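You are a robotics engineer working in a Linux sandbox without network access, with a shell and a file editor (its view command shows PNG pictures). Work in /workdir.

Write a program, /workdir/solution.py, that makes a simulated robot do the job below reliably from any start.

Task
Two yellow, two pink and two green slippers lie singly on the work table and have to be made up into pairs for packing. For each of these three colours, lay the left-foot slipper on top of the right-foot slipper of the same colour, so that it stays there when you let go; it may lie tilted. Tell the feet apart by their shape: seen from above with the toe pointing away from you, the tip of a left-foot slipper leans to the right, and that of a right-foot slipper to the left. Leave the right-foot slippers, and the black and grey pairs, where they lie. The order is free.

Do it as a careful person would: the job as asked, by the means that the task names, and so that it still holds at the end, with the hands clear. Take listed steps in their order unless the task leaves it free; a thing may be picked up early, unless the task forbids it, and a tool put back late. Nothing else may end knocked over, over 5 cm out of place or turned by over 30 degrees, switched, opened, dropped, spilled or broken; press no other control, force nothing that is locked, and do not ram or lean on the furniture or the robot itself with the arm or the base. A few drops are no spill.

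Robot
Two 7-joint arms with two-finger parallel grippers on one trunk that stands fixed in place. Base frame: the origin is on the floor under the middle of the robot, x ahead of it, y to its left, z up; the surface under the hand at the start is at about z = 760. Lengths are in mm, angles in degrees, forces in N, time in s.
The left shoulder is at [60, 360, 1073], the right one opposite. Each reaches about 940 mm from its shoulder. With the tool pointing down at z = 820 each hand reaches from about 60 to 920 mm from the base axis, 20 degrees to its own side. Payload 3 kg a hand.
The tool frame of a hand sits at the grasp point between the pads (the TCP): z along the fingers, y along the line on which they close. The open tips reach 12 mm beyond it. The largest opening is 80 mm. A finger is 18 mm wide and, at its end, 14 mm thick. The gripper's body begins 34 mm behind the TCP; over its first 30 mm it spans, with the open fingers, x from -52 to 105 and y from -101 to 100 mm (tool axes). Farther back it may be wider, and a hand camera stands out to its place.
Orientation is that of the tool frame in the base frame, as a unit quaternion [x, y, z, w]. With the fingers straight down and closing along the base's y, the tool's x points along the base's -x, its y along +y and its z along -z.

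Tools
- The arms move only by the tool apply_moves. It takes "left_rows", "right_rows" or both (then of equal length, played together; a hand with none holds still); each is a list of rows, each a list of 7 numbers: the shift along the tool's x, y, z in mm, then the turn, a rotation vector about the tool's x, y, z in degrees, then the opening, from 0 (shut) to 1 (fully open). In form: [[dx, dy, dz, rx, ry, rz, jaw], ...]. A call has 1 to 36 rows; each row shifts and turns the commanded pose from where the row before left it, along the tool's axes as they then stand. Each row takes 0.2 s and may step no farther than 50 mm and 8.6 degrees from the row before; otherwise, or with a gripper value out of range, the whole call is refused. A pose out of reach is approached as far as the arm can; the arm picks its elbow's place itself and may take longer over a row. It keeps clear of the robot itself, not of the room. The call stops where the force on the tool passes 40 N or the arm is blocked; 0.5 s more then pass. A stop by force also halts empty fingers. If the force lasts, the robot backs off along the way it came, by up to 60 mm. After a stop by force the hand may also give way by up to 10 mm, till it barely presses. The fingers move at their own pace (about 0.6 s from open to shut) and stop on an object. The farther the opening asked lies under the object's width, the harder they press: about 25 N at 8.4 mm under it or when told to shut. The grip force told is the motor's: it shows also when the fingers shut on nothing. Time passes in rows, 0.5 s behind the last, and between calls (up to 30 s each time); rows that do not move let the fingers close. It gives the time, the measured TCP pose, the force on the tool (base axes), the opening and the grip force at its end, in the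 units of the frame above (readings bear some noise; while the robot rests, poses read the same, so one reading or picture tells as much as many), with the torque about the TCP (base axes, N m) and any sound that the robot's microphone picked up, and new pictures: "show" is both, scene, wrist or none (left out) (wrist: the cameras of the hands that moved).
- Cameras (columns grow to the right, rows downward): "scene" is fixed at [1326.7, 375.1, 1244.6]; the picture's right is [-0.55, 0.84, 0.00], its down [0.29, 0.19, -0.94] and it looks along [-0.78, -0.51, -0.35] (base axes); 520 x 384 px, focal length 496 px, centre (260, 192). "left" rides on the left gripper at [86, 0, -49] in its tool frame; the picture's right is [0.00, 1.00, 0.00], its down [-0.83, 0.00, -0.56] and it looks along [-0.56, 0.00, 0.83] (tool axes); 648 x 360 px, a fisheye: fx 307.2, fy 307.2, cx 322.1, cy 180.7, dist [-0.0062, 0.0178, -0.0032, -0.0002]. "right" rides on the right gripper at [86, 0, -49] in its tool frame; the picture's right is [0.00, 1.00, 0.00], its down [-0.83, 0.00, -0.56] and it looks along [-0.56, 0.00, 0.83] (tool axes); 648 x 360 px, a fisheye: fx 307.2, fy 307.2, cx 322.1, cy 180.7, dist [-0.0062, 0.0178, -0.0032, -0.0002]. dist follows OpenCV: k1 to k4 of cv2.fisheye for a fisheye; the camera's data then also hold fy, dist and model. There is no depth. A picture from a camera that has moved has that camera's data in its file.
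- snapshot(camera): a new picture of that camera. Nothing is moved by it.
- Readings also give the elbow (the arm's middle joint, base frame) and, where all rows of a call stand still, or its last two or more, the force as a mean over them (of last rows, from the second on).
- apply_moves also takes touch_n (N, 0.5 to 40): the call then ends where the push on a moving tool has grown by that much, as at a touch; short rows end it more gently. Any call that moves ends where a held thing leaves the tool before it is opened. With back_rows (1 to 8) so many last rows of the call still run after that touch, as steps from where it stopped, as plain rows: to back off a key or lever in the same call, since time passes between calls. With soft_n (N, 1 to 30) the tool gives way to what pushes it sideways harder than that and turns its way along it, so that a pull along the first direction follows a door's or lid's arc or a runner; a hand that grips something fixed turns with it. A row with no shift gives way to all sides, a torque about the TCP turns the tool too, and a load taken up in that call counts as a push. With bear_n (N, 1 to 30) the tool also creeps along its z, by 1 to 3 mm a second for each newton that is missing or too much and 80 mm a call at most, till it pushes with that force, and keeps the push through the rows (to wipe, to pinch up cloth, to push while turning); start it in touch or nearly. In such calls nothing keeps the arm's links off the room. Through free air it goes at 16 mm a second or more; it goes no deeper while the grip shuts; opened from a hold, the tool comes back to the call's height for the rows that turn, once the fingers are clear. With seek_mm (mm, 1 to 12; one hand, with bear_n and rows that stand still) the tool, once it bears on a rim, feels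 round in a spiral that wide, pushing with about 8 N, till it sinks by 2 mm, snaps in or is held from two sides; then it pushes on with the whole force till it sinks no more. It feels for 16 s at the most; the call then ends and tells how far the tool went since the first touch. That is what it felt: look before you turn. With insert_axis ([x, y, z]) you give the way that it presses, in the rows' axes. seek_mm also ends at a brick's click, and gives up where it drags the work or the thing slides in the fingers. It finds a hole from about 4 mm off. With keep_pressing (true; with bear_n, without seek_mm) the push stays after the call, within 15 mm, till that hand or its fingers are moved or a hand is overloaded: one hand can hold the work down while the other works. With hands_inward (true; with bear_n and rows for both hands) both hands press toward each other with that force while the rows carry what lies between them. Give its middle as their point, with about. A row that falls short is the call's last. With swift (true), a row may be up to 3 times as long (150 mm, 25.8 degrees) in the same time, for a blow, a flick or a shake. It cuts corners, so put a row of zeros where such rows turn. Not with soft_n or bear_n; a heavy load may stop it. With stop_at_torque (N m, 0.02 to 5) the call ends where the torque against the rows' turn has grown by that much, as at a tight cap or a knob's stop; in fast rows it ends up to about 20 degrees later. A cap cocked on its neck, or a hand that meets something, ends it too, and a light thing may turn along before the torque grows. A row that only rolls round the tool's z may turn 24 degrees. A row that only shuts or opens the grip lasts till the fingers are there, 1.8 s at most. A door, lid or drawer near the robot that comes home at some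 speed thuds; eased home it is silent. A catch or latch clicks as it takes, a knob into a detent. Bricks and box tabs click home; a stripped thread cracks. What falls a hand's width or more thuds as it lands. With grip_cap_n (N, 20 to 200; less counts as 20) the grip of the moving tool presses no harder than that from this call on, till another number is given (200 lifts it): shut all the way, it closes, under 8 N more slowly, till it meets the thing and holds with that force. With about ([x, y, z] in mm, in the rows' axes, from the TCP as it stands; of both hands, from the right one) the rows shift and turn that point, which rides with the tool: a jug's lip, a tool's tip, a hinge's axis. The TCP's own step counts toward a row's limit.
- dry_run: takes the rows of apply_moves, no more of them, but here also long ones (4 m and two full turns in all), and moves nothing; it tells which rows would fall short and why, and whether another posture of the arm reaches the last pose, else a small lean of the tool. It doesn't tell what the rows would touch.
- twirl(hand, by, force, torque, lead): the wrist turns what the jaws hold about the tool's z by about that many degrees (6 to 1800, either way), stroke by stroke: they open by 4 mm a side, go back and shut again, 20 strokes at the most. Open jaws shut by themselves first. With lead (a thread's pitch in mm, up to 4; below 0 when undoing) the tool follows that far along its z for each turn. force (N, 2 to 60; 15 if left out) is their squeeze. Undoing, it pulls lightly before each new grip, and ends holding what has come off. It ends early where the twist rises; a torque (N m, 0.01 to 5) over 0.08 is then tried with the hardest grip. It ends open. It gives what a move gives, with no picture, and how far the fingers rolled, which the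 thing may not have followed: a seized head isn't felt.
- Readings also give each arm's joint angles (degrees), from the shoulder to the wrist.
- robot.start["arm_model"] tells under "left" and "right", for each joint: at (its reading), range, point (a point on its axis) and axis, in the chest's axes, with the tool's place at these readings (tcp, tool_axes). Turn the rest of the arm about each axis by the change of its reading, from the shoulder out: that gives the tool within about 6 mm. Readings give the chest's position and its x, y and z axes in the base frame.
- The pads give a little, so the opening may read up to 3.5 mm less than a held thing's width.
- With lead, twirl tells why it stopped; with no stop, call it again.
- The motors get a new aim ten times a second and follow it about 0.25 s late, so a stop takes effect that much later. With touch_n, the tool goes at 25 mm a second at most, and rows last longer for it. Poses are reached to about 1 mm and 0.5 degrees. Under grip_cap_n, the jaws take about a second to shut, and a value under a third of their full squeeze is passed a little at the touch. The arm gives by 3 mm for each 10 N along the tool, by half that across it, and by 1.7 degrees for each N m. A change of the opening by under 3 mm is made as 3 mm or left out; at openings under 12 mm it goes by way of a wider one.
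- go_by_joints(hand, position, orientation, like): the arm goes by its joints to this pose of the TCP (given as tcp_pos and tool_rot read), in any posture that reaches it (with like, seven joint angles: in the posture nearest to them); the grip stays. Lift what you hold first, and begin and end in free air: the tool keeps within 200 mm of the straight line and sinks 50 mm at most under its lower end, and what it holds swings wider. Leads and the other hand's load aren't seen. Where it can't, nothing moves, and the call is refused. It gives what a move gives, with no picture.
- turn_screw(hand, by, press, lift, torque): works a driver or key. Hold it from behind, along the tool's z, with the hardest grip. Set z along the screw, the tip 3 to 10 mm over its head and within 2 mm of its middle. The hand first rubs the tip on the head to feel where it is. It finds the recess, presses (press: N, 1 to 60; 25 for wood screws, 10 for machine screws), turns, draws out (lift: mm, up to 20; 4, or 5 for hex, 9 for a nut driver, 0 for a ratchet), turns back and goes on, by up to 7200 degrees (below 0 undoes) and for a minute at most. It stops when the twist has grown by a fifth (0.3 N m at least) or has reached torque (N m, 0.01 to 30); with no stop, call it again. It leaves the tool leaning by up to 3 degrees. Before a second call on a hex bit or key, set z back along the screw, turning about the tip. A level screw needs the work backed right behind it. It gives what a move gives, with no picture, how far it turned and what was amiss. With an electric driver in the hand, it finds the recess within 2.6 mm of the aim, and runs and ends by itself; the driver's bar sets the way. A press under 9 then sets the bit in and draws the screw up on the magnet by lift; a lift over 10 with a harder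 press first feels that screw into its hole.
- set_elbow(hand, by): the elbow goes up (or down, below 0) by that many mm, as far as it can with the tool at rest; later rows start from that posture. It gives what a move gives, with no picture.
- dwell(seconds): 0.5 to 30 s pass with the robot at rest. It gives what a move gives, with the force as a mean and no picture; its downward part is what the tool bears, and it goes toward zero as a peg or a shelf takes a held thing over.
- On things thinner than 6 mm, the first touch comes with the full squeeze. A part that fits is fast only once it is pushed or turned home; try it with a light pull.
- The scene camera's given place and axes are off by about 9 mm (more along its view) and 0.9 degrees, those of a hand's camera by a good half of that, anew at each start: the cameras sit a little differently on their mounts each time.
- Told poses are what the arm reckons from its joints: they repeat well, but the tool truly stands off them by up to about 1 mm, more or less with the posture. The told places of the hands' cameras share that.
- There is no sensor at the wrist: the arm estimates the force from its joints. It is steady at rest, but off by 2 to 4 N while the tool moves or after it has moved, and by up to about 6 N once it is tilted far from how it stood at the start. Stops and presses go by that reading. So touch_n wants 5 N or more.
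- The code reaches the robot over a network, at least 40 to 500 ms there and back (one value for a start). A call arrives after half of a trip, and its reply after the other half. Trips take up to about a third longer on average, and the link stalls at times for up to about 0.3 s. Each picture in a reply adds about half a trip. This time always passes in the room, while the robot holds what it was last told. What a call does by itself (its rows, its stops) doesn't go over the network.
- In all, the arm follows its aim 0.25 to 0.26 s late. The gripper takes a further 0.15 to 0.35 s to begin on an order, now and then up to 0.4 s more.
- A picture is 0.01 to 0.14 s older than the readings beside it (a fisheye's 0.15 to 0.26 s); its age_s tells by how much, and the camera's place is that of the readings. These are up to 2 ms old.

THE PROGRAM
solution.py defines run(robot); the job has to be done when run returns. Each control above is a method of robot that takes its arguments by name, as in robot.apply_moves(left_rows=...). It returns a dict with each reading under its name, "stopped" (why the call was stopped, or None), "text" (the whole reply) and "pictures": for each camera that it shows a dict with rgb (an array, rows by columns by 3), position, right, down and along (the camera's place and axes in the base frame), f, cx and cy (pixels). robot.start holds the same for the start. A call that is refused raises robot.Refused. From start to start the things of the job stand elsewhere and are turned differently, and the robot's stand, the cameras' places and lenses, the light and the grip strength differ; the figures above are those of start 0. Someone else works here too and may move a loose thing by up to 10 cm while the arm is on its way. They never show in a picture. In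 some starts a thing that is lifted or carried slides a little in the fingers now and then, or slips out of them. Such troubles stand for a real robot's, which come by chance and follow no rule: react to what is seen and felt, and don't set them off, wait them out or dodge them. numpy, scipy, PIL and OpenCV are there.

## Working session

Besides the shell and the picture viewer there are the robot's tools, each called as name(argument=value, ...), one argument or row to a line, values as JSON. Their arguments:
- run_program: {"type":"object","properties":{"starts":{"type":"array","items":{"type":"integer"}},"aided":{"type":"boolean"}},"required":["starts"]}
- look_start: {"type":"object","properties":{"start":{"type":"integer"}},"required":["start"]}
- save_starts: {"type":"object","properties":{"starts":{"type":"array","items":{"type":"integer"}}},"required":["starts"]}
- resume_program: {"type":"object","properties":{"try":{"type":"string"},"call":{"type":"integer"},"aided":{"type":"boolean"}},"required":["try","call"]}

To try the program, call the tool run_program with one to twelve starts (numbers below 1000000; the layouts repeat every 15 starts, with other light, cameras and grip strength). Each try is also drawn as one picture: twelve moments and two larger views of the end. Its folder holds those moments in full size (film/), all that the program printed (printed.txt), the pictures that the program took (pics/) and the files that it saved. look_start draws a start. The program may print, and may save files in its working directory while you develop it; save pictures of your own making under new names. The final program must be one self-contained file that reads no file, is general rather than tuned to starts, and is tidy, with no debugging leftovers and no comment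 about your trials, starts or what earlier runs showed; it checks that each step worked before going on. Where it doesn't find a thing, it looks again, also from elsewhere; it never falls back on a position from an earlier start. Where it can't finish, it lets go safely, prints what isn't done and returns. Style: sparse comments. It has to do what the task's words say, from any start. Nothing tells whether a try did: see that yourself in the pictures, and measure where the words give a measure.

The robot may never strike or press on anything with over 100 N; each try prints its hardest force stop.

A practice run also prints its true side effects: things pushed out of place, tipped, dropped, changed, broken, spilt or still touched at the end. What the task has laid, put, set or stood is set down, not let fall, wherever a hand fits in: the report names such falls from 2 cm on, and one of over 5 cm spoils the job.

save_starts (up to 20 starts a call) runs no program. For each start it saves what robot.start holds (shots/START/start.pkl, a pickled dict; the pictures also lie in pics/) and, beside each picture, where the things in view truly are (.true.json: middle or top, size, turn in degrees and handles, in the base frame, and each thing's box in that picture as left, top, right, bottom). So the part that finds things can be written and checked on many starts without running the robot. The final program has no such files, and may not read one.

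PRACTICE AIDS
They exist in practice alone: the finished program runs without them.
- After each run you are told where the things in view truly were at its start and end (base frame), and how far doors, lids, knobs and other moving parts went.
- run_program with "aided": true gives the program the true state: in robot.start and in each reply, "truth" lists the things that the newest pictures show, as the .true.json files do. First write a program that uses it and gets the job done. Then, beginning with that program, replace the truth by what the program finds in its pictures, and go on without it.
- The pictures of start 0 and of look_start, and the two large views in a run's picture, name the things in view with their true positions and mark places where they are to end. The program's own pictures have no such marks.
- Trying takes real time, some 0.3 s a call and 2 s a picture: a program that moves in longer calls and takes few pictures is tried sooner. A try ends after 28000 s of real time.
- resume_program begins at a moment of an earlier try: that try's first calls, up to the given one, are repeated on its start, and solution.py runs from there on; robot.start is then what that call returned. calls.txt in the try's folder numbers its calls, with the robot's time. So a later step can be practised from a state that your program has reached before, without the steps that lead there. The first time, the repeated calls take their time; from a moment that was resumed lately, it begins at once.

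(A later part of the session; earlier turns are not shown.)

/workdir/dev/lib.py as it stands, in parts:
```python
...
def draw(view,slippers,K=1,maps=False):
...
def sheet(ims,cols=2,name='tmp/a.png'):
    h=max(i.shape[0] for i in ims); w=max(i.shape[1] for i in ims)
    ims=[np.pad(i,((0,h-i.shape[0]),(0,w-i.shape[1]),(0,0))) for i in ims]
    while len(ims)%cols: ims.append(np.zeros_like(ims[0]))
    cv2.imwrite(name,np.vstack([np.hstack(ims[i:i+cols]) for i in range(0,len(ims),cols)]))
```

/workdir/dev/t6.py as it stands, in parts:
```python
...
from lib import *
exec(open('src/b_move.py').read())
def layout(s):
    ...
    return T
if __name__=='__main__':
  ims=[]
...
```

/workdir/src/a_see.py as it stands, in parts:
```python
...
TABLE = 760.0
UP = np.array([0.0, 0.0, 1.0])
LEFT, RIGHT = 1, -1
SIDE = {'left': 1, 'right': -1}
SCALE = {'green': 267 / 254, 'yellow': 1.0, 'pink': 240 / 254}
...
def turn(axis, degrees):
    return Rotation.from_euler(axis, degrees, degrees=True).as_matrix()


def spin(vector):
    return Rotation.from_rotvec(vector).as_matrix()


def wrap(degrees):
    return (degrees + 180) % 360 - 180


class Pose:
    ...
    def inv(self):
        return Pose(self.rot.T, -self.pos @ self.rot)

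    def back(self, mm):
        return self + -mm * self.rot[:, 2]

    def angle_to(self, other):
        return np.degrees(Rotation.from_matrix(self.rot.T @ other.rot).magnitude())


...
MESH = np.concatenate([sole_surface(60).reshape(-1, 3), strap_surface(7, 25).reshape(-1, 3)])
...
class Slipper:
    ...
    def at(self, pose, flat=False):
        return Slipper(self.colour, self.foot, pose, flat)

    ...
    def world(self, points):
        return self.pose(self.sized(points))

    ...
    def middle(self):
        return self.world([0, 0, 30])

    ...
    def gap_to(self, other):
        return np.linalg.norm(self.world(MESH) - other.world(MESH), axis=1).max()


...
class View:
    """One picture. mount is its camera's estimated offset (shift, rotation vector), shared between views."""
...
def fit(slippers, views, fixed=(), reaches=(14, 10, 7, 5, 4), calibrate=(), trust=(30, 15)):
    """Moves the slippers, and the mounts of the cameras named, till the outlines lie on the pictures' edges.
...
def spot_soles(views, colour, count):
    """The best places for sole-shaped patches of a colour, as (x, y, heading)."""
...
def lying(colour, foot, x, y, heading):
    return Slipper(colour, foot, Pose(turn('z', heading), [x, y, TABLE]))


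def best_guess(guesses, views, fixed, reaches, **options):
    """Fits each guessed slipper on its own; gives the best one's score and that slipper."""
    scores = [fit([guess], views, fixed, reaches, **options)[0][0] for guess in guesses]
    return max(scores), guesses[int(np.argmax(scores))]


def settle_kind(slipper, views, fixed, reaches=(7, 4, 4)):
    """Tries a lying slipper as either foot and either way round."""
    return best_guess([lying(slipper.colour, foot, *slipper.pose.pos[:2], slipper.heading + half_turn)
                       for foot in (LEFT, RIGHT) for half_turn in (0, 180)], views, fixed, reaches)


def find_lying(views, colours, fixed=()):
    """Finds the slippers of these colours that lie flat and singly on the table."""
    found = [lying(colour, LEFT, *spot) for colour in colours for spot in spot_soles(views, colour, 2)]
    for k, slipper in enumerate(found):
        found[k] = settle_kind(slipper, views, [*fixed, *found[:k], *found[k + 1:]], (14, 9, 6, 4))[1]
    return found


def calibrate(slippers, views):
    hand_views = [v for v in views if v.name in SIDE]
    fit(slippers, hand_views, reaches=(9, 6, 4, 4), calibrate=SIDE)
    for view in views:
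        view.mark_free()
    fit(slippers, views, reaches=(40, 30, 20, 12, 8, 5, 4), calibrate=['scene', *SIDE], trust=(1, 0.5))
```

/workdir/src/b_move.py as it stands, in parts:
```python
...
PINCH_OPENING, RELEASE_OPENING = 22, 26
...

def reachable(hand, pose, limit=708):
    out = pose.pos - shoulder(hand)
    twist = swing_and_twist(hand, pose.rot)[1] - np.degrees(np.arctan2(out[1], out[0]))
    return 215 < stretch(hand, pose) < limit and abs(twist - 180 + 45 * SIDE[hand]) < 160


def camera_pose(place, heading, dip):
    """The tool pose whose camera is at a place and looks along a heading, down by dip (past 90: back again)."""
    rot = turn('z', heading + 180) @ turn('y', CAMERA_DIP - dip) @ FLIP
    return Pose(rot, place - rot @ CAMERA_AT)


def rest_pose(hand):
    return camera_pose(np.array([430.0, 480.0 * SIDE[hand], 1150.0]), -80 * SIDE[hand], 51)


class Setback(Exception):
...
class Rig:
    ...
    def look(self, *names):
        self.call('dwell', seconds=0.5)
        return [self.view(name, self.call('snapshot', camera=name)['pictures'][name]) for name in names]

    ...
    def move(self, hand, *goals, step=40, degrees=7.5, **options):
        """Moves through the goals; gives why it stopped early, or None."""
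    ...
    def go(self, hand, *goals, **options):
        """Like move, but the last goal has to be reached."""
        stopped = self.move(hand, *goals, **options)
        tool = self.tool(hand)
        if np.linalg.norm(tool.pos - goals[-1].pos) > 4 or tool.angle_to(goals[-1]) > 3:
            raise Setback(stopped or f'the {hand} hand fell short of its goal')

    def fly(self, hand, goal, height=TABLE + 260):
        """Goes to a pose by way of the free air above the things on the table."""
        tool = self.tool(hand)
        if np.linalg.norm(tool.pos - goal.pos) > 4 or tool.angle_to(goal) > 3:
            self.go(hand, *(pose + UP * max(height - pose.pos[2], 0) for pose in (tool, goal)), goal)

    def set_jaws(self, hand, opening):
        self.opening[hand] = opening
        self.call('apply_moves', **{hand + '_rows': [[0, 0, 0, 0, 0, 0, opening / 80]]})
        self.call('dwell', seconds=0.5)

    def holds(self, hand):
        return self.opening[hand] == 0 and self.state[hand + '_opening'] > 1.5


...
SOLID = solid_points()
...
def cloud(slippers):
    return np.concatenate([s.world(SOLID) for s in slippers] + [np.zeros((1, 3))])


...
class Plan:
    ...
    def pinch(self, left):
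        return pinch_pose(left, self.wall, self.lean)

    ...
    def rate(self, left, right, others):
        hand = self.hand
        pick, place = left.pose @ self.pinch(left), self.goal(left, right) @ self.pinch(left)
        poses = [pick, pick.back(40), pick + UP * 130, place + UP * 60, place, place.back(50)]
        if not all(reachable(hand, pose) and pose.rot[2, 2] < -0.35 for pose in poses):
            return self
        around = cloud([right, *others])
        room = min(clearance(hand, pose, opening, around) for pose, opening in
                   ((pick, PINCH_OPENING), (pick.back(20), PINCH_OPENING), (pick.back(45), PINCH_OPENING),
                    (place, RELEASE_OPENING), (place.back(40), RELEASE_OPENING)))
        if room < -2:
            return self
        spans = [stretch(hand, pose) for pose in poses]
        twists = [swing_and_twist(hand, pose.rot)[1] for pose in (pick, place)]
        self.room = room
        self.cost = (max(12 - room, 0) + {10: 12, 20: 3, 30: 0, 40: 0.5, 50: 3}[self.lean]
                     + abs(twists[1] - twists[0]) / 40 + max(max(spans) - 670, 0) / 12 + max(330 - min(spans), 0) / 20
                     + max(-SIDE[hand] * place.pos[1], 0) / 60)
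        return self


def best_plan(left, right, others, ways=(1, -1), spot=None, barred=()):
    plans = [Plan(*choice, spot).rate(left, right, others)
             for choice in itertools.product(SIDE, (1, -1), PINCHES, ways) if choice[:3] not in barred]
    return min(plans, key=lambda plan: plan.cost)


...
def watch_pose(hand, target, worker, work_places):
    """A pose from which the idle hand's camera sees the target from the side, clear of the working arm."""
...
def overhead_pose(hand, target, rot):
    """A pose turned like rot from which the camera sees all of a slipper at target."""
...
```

```bash
cd /workdir && python - <<'EOF'
import re
p='src/b_move.py'; s=open(p).read()
s=s.replace("def reachable(hand, pose, limit=708):","def reachable(hand, pose, limit=714):")
s=s.replace("        self.room = room\n","")
s=s.replace('''    def fly(self, hand, goal, height=TABLE + 260):''','''    def creep(self, hand, *goals):
        self.go(hand, *goals, step=12, degrees=4, touch_n=9)

    def fly(self, hand, goal, height=TABLE + 260):''')
open(p,'w').write(s)
EOF
cat > src/c_job.py <<'EOF'


def headroom(load, path, obstacles):
    """How far a slipper that goes through these poses has to be raised to pass over the obstacles."""
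    points = cloud(obstacles)
    tree, rise = cKDTree(points[:, :2]), 0
    for pose in path:
        under = load.at(pose).world(SOLID[::3])
        gaps, near = tree.query(under[:, :2], 24)
        rise = max(rise, TABLE - under[:, 2].min(), ((points[near, 2] - under[:, 2:]) * (gaps < 8)).max())
    return rise


def between(start, end, count=8):
    change = Rotation.from_matrix(end.rot @ start.rot.T).as_rotvec()
    return [Pose(spin(share * change) @ start.rot, start.pos + share * (end.pos - start.pos))
            for share in np.linspace(0, 1, count)]


def is_stacked(left, right):
    x, y, z = right.pose.inv()(left.middle)
    lowest = left.world(MESH)[:, 2].min() - TABLE
    askew = abs(wrap(2 * (left.heading - right.heading))) / 2
    return abs(x) < 55 and abs(y) < 22 and 70 < z < 125 and lowest > 8 and left.tilt < 35 and askew < 25


# The job

MATCH = 0.45  # the share of a slipper's outline that has to lie on edges in the pictures


class Job:
    def __init__(self, robot):
        self.rig = Rig(robot)
        self.slippers = {}

    def pair(self, colour):
        return self.slippers[colour, LEFT], self.slippers[colour, RIGHT]

    def besides(self, *these):
        return [s for s in self.slippers.values() if s not in these]

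    def sweep(self, aside=150):
        """Pictures of the table from above and from both sides."""
        rig, views = self.rig, []
        for hand in SIDE:
            rig.fly(hand, rest_pose(hand))
        for hand, side in SIDE.items():
            for x, dip in ((480, 76), (740, 96)):
                rig.fly(hand, camera_pose(np.array([x, side * aside, 1170.0]), 180, dip))
                views += rig.look(hand)
            rig.fly(hand, rest_pose(hand))
        return views + rig.look(*SIDE, 'scene')

    def survey(self):
        views = []
        for aside in (150, 60, 260):
            views += self.sweep(aside)
            near = [v for v in views if v.name in SIDE]
            found = find_lying(near, SCALE)
            fit(found, near, reaches=(9, 6, 4, 4), calibrate=SIDE)
            for k, slipper in enumerate(found):
                found[k] = settle_kind(slipper, near, found[:k] + found[k + 1:])[1]
            calibrate(found, views)
            shares = fit(found, near, reaches=(4,))[0]
            self.slippers = {(s.colour, s.foot): s for s, share in zip(found, shares) if share > MATCH}
            if len(self.slippers) == 2 * len(SCALE):
                return

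    def track(self, slipper, views):
        """Brings a slipper's pose up to date, also if someone has moved it. Gives how far it went."""
        others = self.besides(slipper)
        guess = copy.copy(slipper)
        (share,), (seen,) = fit([guess], views, others, (12, 9, 6, 4, 4), trust=(8, 6))
        if slipper.flat:
            spots = [(*(slipper.pose([shift, 0, 0])[:2]), slipper.heading) for shift in (-50, -25, 25, 50)]
            spots += [(x, y, slipper.heading + wrap(2 * (heading - slipper.heading)) / 2)
                      for x, y, heading in spot_soles(views, slipper.colour, 2)
                      if np.hypot(*(slipper.middle[:2] - [x, y])) < 130
                      and all(np.hypot(*(s.middle[:2] - [x, y])) > 60 for s in others if s.flat)]
            better, elsewhere = best_guess([lying(slipper.colour, slipper.foot, *spot) for spot in spots],
                                           views, others, (14, 10, 7, 5, 4, 4))
            if better > share + 0.06:
                share, guess = better, elsewhere
        self.note(slipper, guess, share, seen, views)
        if share < MATCH:
            raise Setback(f'a {slipper.colour} slipper is not where it was expected')
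        moved, slipper.pose = guess.gap_to(slipper), guess.pose
        return moved

    def note(self, *a):
        pass

    def choose(self, colour):
        left, right = self.pair(colour)
        others = self.besides(left, right)
        plan = best_plan(left, right, others)
        if plan.cost == np.inf:
            plan = best_plan(left, right, others, (0,), left.pose @ Pose(turn('z', 180), [0, 0, 0]))
        if plan.cost == np.inf:
            raise Setback(f'no grip on the {colour} left-foot slipper is in reach')
        return plan

    def pick(self, plan, left, right, eyes):
        rig, hand = self.rig, plan.hand
        rig.opening[hand] = PINCH_OPENING
        rig.fly(hand, overhead_pose(hand, left.middle, left.pose.rot @ plan.pinch(left).rot))
        for rise in (55, 0, None):
            views = rig.look(*eyes)
            if max(self.track(left, views), self.track(right, views)) > 15:
                raise Setback(f'a {left.colour} slipper has been moved')
            grip = left.pose @ plan.pinch(left)
            if rise is not None:
                rig.creep(hand, grip.back(35) + UP * rise)
        rig.creep(hand, grip.back(30))
        rig.move(hand, grip, step=6, touch_n=8)
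        if np.linalg.norm(rig.tool(hand).pos - grip.pos) > 6:
            raise Setback('the fingers met something before the strap')
        rig.set_jaws(hand, 0)
        if not rig.holds(hand):
            raise Setback('the fingers shut on nothing')

    def carry(self, hand, left, *goals):
        """Moves the held slipper through the goals."""
        rig = self.rig
        hold = left.pose.inv() @ rig.tool(hand)
        try:
            rig.creep(hand, *(goal @ hold for goal in goals))
        finally:
            left.pose, left.flat = rig.tool(hand) @ hold.inv(), False
        if not rig.holds(hand):
            raise Setback(f'the {left.colour} slipper slipped out')

    def place(self, plan, left, right, eyes):
        rig, hand = self.rig, plan.hand
        self.carry(hand, left, left.pose + UP * 60)
        for _ in range(7):
            views = rig.look(*eyes, 'scene')
            self.track(left, views)
            self.track(right, views)
            goal = plan.goal(left, right)
            hover = goal + UP * 18
            if left.gap_to(left.at(hover)) < 5:
                break
            aside = np.linalg.norm((left.middle - left.at(goal).middle)[:2])
            if aside < 20:
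                self.carry(hand, left, hover)
                continue
            start = Pose(goal.rot, left.pose.pos) if left.pose.angle_to(goal) < 40 else left.pose
            rise = headroom(left, between(start, hover, 16), self.besides(left)) + 20
            self.carry(hand, left, left.pose + UP * rise, start + UP * rise, hover + UP * rise, hover + UP * 12)
        hold = left.pose.inv() @ rig.tool(hand)
        self.carry(hand, left, goal + UP * 10)
        stopped = rig.move(hand, goal @ hold + UP * -8, step=3, touch_n=5)
        left.pose = rig.tool(hand) @ hold.inv()
        print('lowered', stopped, left.pose.pos - goal.pos)
        rig.set_jaws(hand, RELEASE_OPENING)

    def withdraw(self, hand):
        rig = self.rig
        tool = rig.tool(hand)
        if tool.pos[2] < TABLE + 230:
            rig.move(hand, tool.back(45), tool.back(45) + UP * 40, step=10, touch_n=12)

    def transfer(self, colour):
        rig, plan = self.rig, self.choose(colour)
        left, right = self.pair(colour)
        hand = plan.hand
        idle = 'left' if hand == 'right' else 'right'
        print(colour, hand, plan.wall, plan.lean, plan.way)
        places = [(pose @ plan.pinch(left)).pos for pose in (left.pose, plan.goal(left, right))]
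        rig.fly(idle, watch_pose(idle, (left.middle + right.middle) / 2 + UP * 60, hand, places))
        try:
            self.pick(plan, left, right, (hand, idle))
            self.place(plan, left, right, (hand, idle))
            self.withdraw(hand)
            rig.fly(hand, overhead_pose(hand, left.middle, rig.tool(hand).rot))
            views = rig.look(hand, idle, 'scene')
            left.flat = not plan.way
            self.track(left, views)
            self.track(right, views)
        finally:
            rig.set_jaws(hand, RELEASE_OPENING)
            self.withdraw(hand)
            rig.fly(hand, rest_pose(hand))
            rig.fly(idle, rest_pose(idle))

    def work(self):
        self.survey()
        for colour in SCALE:
            for _ in range(3):
                if is_stacked(*self.pair(colour)):
                    break
                try:
                    self.transfer(colour)
                except Setback as setback:
                    print(setback)
            print(colour, is_stacked(*self.pair(colour)))


def run(robot):
    Job(robot).work()
EOF
cat > dev/tail.py <<'EOF'


# ---- development only ----
import pickle, time
np.set_printoptions(precision=1, suppress=True, linewidth=200)
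LOG, TRUTH = [], {}
_call, _view, _run = Rig.call, Rig.view, run


def call(self, tool, **a):
    r = _call(self, tool, **a)
    for t in r.get('truth') or []:
        TRUTH[t['name']] = t
    if r.get('stopped'):
        print('   t %.0f stop:' % r['t'], r['stopped'])
    return r


def view(self, name, picture):
    v = _view(self, name, picture)
    v.index = len(LOG)
    LOG.append(dict(name=name, picture=picture, parts=v.hand_parts, truth=dict(TRUTH), t=self.state['t'],
                    mount=self.mounts[name].copy(), state={k: x for k, x in self.state.items() if k not in ('pictures', 'truth', 'arm_model')}))
    return v


NOTES = []


def note(self, slipper, guess, share, seen, views):
    t = TRUTH.get('%s %s-foot slipper' % (slipper.colour, 'left' if slipper.foot == LEFT else 'right'))
    err = ''
    if t:
        p = guess.world(MESH)
        err = 'err %s yaw %.1f tilt %.1f/%.1f' % (guess.world([0, 0, 38]) - t['centre'], wrap(guess.heading - t['yaw'] - 90), guess.tilt, t['tilt'])
    print('   t %.0f v%d %s%+d share %.2f seen %d moved %.1f %s' % (self.rig.state['t'], views[0].index, slipper.colour[0], slipper.foot, share, seen, guess.gap_to(slipper), err))
    NOTES.append(dict(views=[v.index for v in views], key=(slipper.colour, slipper.foot), guess=(guess.pose.rot, guess.pose.pos),
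                      all={k: (s.pose.rot.copy(), s.pose.pos.copy(), s.flat) for k, s in self.slippers.items()}))


Rig.call, Rig.view, Job.note = call, view, note


def run(robot):
    try:
        _run(robot)
    finally:
        pickle.dump((LOG, NOTES), open('log.pkl', 'wb'))
EOF
cat > dev/build.sh <<'EOF'
#!/bin/sh
cd /workdir
cat src/a_see.py src/b_move.py src/c_job.py "$@" > solution.py
python -c "import ast;ast.parse(open('solution.py').read())" && wc solution.py
EOF
chmod +x dev/build.sh && dev/build.sh dev/tail.py
```

```text
  927  4927 40939 solution.py
```

run_program(
  starts=[0],
  aided=true,
)

```text
start 0: the program ran to its end; ended at 261 s after 117 calls; force stops 0; side effects: green left is still touched; picture: runs/009_start0/film.png
truly, at the start (base frame, mm): yellow left-foot slipper middle [512.0, -94.0, 798.0], turned -86.0 degrees; yellow right-foot slipper middle [475.0, -198.0, 798.0], turned -90.0 degrees; pink left-foot slipper middle [440.0, 158.0, 796.0], turned -89.0 degrees; pink right-foot slipper middle [410.0, 42.0, 796.0], turned -86.0 degrees; green left-foot slipper middle [783.0, 4.0, 800.0], turned -89.0 degrees; green right-foot slipper middle [832.0, -167.0, 800.0], turned -94.0 degrees; loop tie middle [505.0, -398.0, 782.0]; loop tie middle [505.0, -399.0, 783.0]; loop tie middle [501.0, -404.0, 783.0]; loop tie middle [507.0, -391.0, 778.0]; loop tie middle [503.0, -386.0, 776.0]; loop tie middle [499.0, -408.0, 783.0]; loop tie middle [500.0, -410.0, 783.0]; loop tie middle [499.0, -414.0, 782.0]; loop tie middle [496.0, -418.0, 782.0]; clear plastic bag middle [513.0, -421.0, 777.0]
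truly, at the end (base frame, mm): yellow left-foot slipper middle [512.0, -94.0, 798.0], turned -86.0 degrees; yellow right-foot slipper middle [475.0, -198.0, 798.0], turned -90.0 degrees; pink left-foot slipper middle [440.0, 158.0, 796.0], turned -89.0 degrees; pink right-foot slipper middle [410.0, 42.0, 796.0], turned -86.0 degrees; green left-foot slipper middle [411.0, -390.0, 1082.0], turned -175.0 degrees; green right-foot slipper middle [834.0, -166.0, 800.0], turned -94.0 degrees; loop tie middle [507.0, -391.0, 778.0]; loop tie middle [503.0, -386.0, 776.0]; clear plastic bag middle [513.0, -421.0, 777.0]; tie bundle middle [497.0, -406.0, 772.0]; beige tray middle [415.0, 342.0, 767.0], turned -89.0 degrees; hang tag middle [365.0, 318.0, 772.0], turned 104.0 degrees; hang tag middle [348.0, 306.0, 777.0], turned 87.0 degrees; hang tag middle [367.0, 301.0, 772.0], turned 66.0 degrees; hang tag middle [367.0, 293.0, 773.0], turned -124.0 degrees; hang tag middle [337.0, 307.0, 777.0], turned 84.0 degrees
truly, parts that move: spray bottle trigger turns from 0 (shut) to 20 (open) degrees: -0 at the start, -0 to -0 on the way, -0 at the end
green right 1 30 1
   t 54 v7 g+1 share 0.78 seen 293 moved 0.7 err [-1.4 -1.2 -0.4] yaw 0.1 tilt 0.0/0.0
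   t 54 v7 g-1 share 0.70 seen 270 moved 1.7 err [-0.6 -0.1 -0. ] yaw -0.7 tilt 0.0/0.0
   t 63 v9 g+1 share 0.80 seen 264 moved 1.3 err [-2.4 -1.1 -0.4] yaw 0.2 tilt 0.0/0.0
   t 63 v9 g-1 share 0.84 seen 139 moved 0.2 err [-0.7 -0.1  0.1] yaw -0.7 tilt 0.0/0.0
   t 69 v11 g+1 share 0.75 seen 191 moved 0.5 err [-2.  -1.  -0.4] yaw 0.1 tilt 0.0/0.0
   t 69 v11 g-1 share 0.84 seen 102 moved 0.4 err [-0.8 -0.  -0. ] yaw -0.8 tilt 0.0/0.0
   t 82 v13 g+1 share 0.64 seen 183 moved 6.7 err [ 0.7 -2.7 -4. ] yaw -1.2 tilt 2.5/2.0
   t 82 v13 g-1 share 0.86 seen 154 moved 2.9 err [-0.9 -1.9 -0.1] yaw -0.4 tilt 0.0/0.0
   t 96 v16 g+1 share 0.47 seen 232 moved 3.8 err [ 0.8 -3.1 -5.2] yaw 1.2 tilt 19.3/20.0
   t 96 v16 g-1 share 0.83 seen 224 moved 1.1 err [-0.9 -1.6 -0. ] yaw -0.7 tilt 0.0/0.0
   t 101 v19 g+1 share 0.41 seen 205 moved 5.5 err [ 0.6 -5.2 -7.6] yaw 1.3 tilt 20.3/20.0
a green slipper is not where it was expected
green True
yellow left 1 30 1
   t 127 v22 y+1 share 0.56 seen 236 moved 1.8 err [-0.8 -1.6  0.1] yaw 0.1 tilt 0.0/0.0
   t 127 v22 y-1 share 0.41 seen 245 moved 1.6 err [-1.5 -2.4  0.1] yaw 0.0 tilt 0.0/0.0
a yellow slipper is not where it was expected
yellow left 1 30 1
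   t 150 v24 y+1 share 0.56 seen 236 moved 0.2 err [-0.7 -1.6  0.1] yaw 0.1 tilt 0.0/0.0
   t 150 v24 y-1 share 0.41 seen 249 moved 1.8 err [-1.5 -2.4  0.1] yaw 0.0 tilt 0.0/0.0
a yellow slipper is not where it was expected
yellow left 1 30 1
   t 174 v26 y+1 share 0.55 seen 235 moved 0.3 err [-0.7 -1.8  0.1] yaw 0.2 tilt 0.0/0.0
   t 174 v26 y-1 share 0.39 seen 247 moved 1.9 err [-1.4 -2.7  0.1] yaw 0.0 tilt 0.0/0.0
a yellow slipper is not where it was expected
yellow False
pink right 1 30 1
   t 198 v28 p+1 share 0.14 seen 265 moved 1.9 err [-1.  -2.4 -0.1] yaw 0.6 tilt 0.0/0.0
a pink slipper is not where it was expected
pink right 1 30 1
   t 223 v30 p+1 share 0.15 seen 262 moved 1.5 err [-0.9 -2.4 -0.1] yaw 0.4 tilt 0.0/0.0
a pink slipper is not where it was expected
pink right 1 30 1
   t 246 v32 p+1 share 0.14 seen 260 moved 1.8 err [-0.3 -2.1 -0.1] yaw 0.7 tilt 0.0/0.0
a pink slipper is not where it was expected
pink False
```

View /workdir/runs/009_start0/film.png

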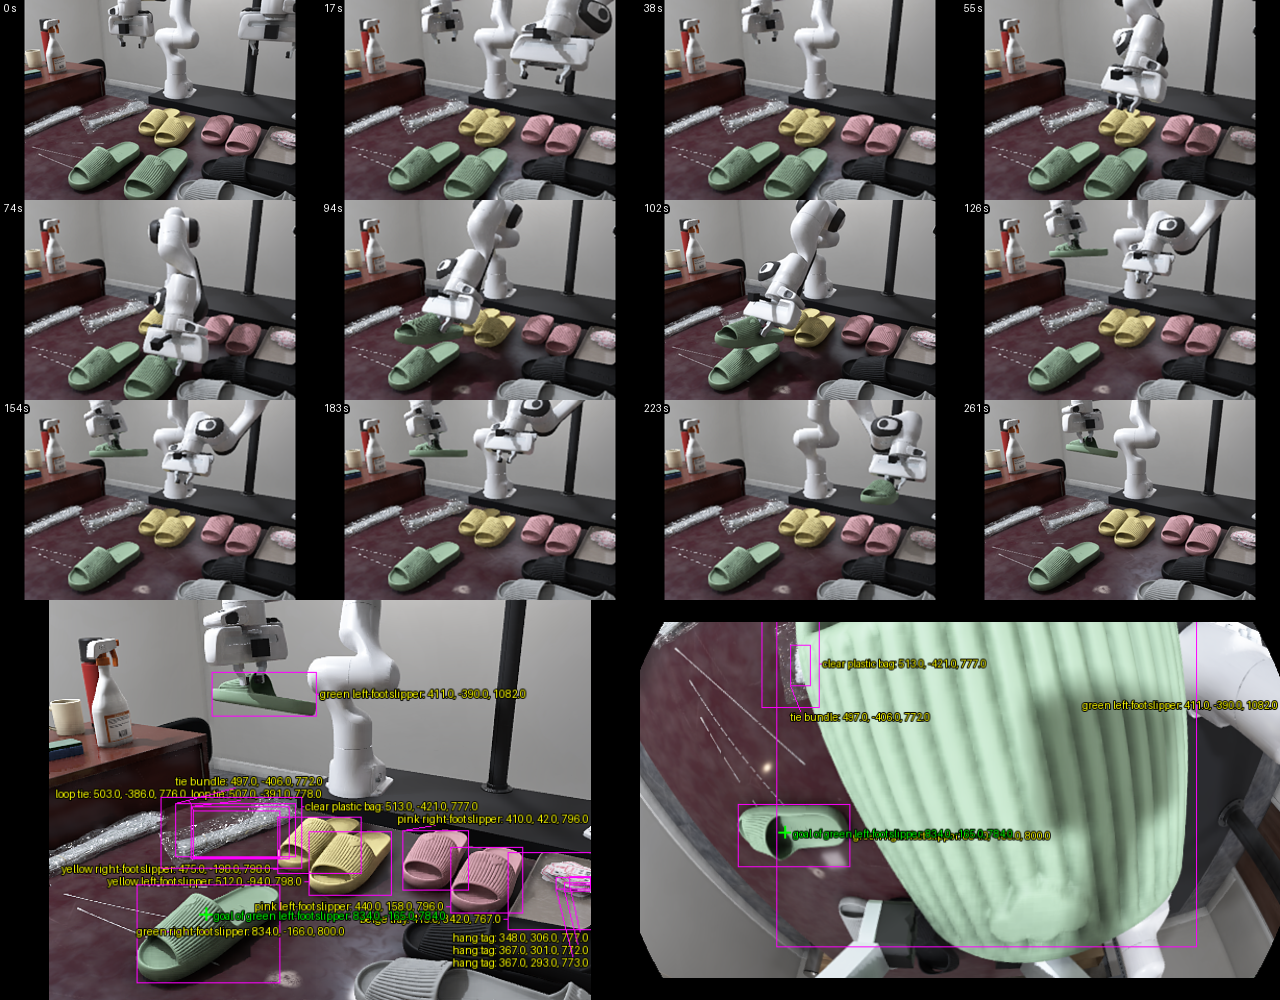

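```bash
cd /workdir && cat > dev/show.py <<'EOF'
from lib import *
def load(run):
    LOG,NOTES=pickle.load(open(run+'/log.pkl','rb'))
    return LOG,NOTES
def mk(LOG,i,mounts=None):
    e=LOG[i]; last={x['name']:x['mount'] for x in LOG}
    return View(e['name'],e['picture'],(mounts or last)[e['name']],e['parts'])
def state(note):
    S={k:Slipper(k[0],k[1],Pose(r,p),f) for k,(r,p,f) in note['all'].items()}
    S[note['key']].pose=Pose(*note['guess']); return S
if __name__=='__main__':
    LOG,NOTES=load(sys.argv[1]); ims=[]
    print({x['name']:np.r_[x['mount'][:3],np.degrees(x['mount'][3:])] for x in LOG})
    for a in sys.argv[2:]:
        maps=a.endswith('m'); i=int(a.rstrip('m'))
        n=[n for n in NOTES if i in n['views']] or NOTES[:1]
        im=draw(mk(LOG,i),state(n[-1]).values(),1.5,maps); cv2.putText(im,a,(5,25),0,0.8,(255,255,255),2); ims.append(im)
    sheet(ims,2)
EOF
python dev/show.py runs/009_start0 19 20 22 23 28 29 28m 22m
```

```text
{'left': array([-1.  , -0.65,  1.77,  0.32,  0.28,  0.1 ]), 'right': array([-1.68,  0.98, -3.13,  0.48,  0.3 , -0.07]), 'scene': array([-0.93,  5.74, -1.25, -0.36,  0.66, -0.9 ])}
```

View /workdir/tmp/a.png

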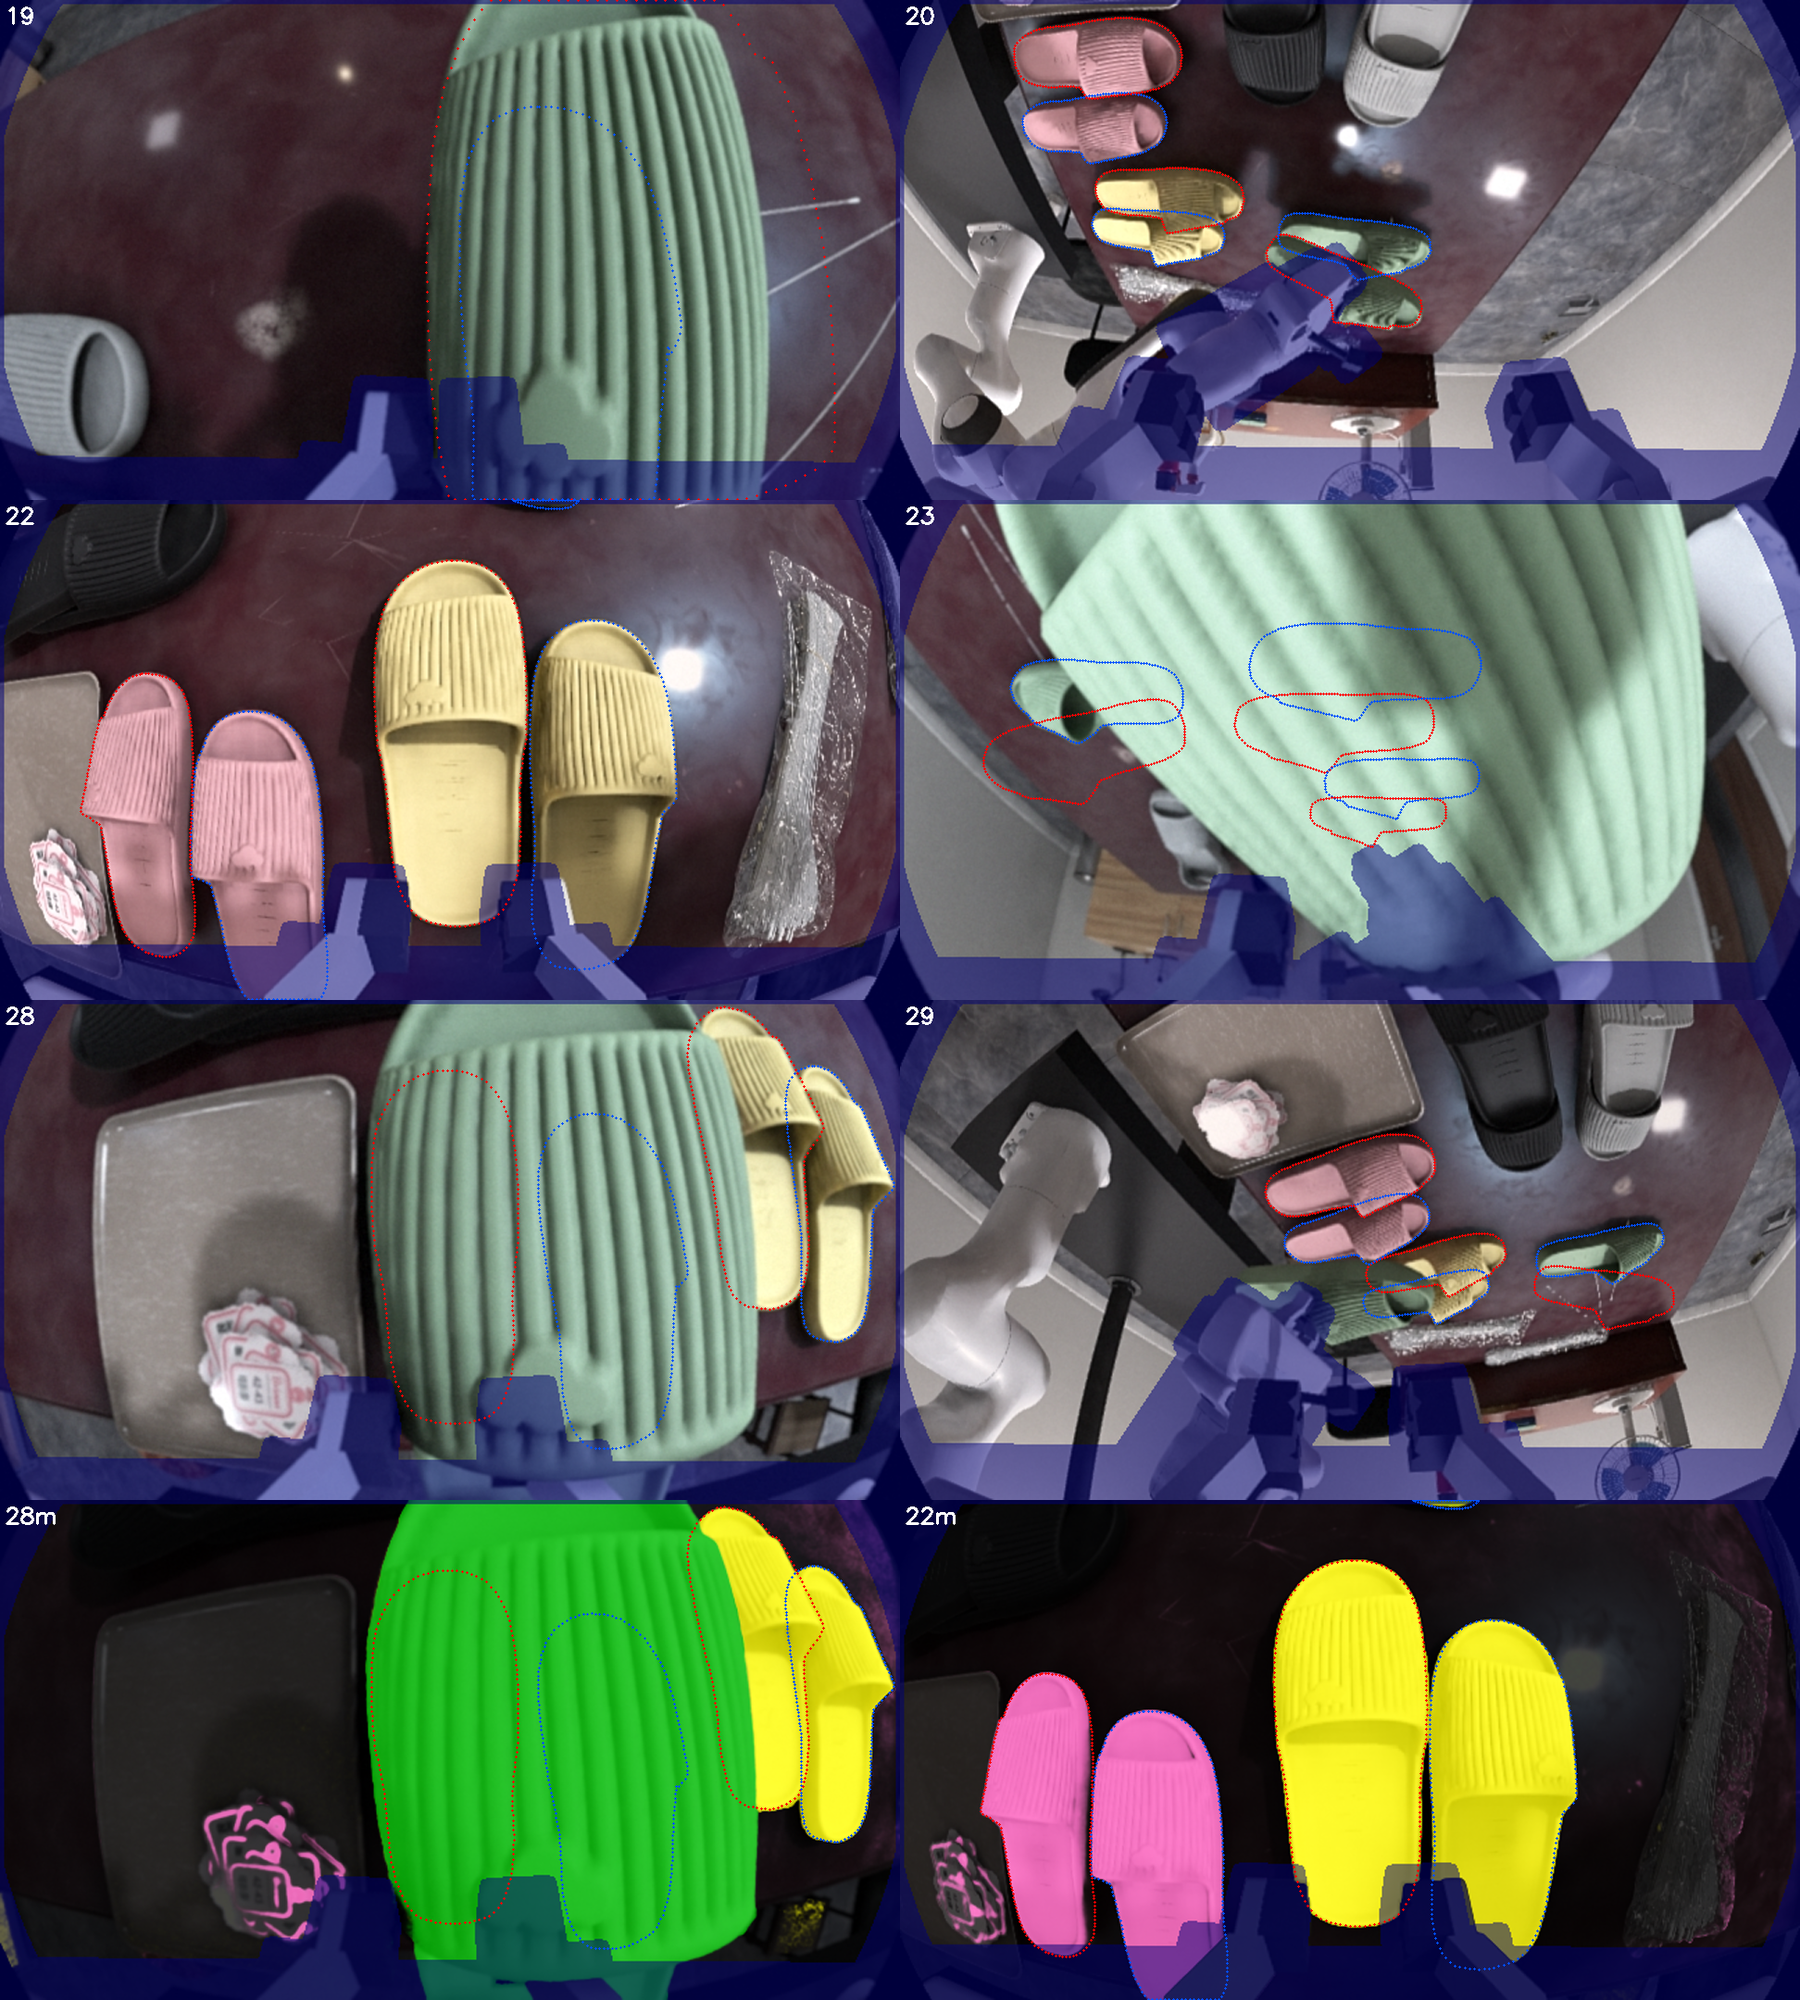

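```bash
cd /workdir && python dev/show.py runs/009_start0 9 11 13 14 16 17 15 18
```

```text
{'left': array([-1.  , -0.65,  1.77,  0.32,  0.28,  0.1 ]), 'right': array([-1.68,  0.98, -3.13,  0.48,  0.3 , -0.07]), 'scene': array([-0.93,  5.74, -1.25, -0.36,  0.66, -0.9 ])}
```

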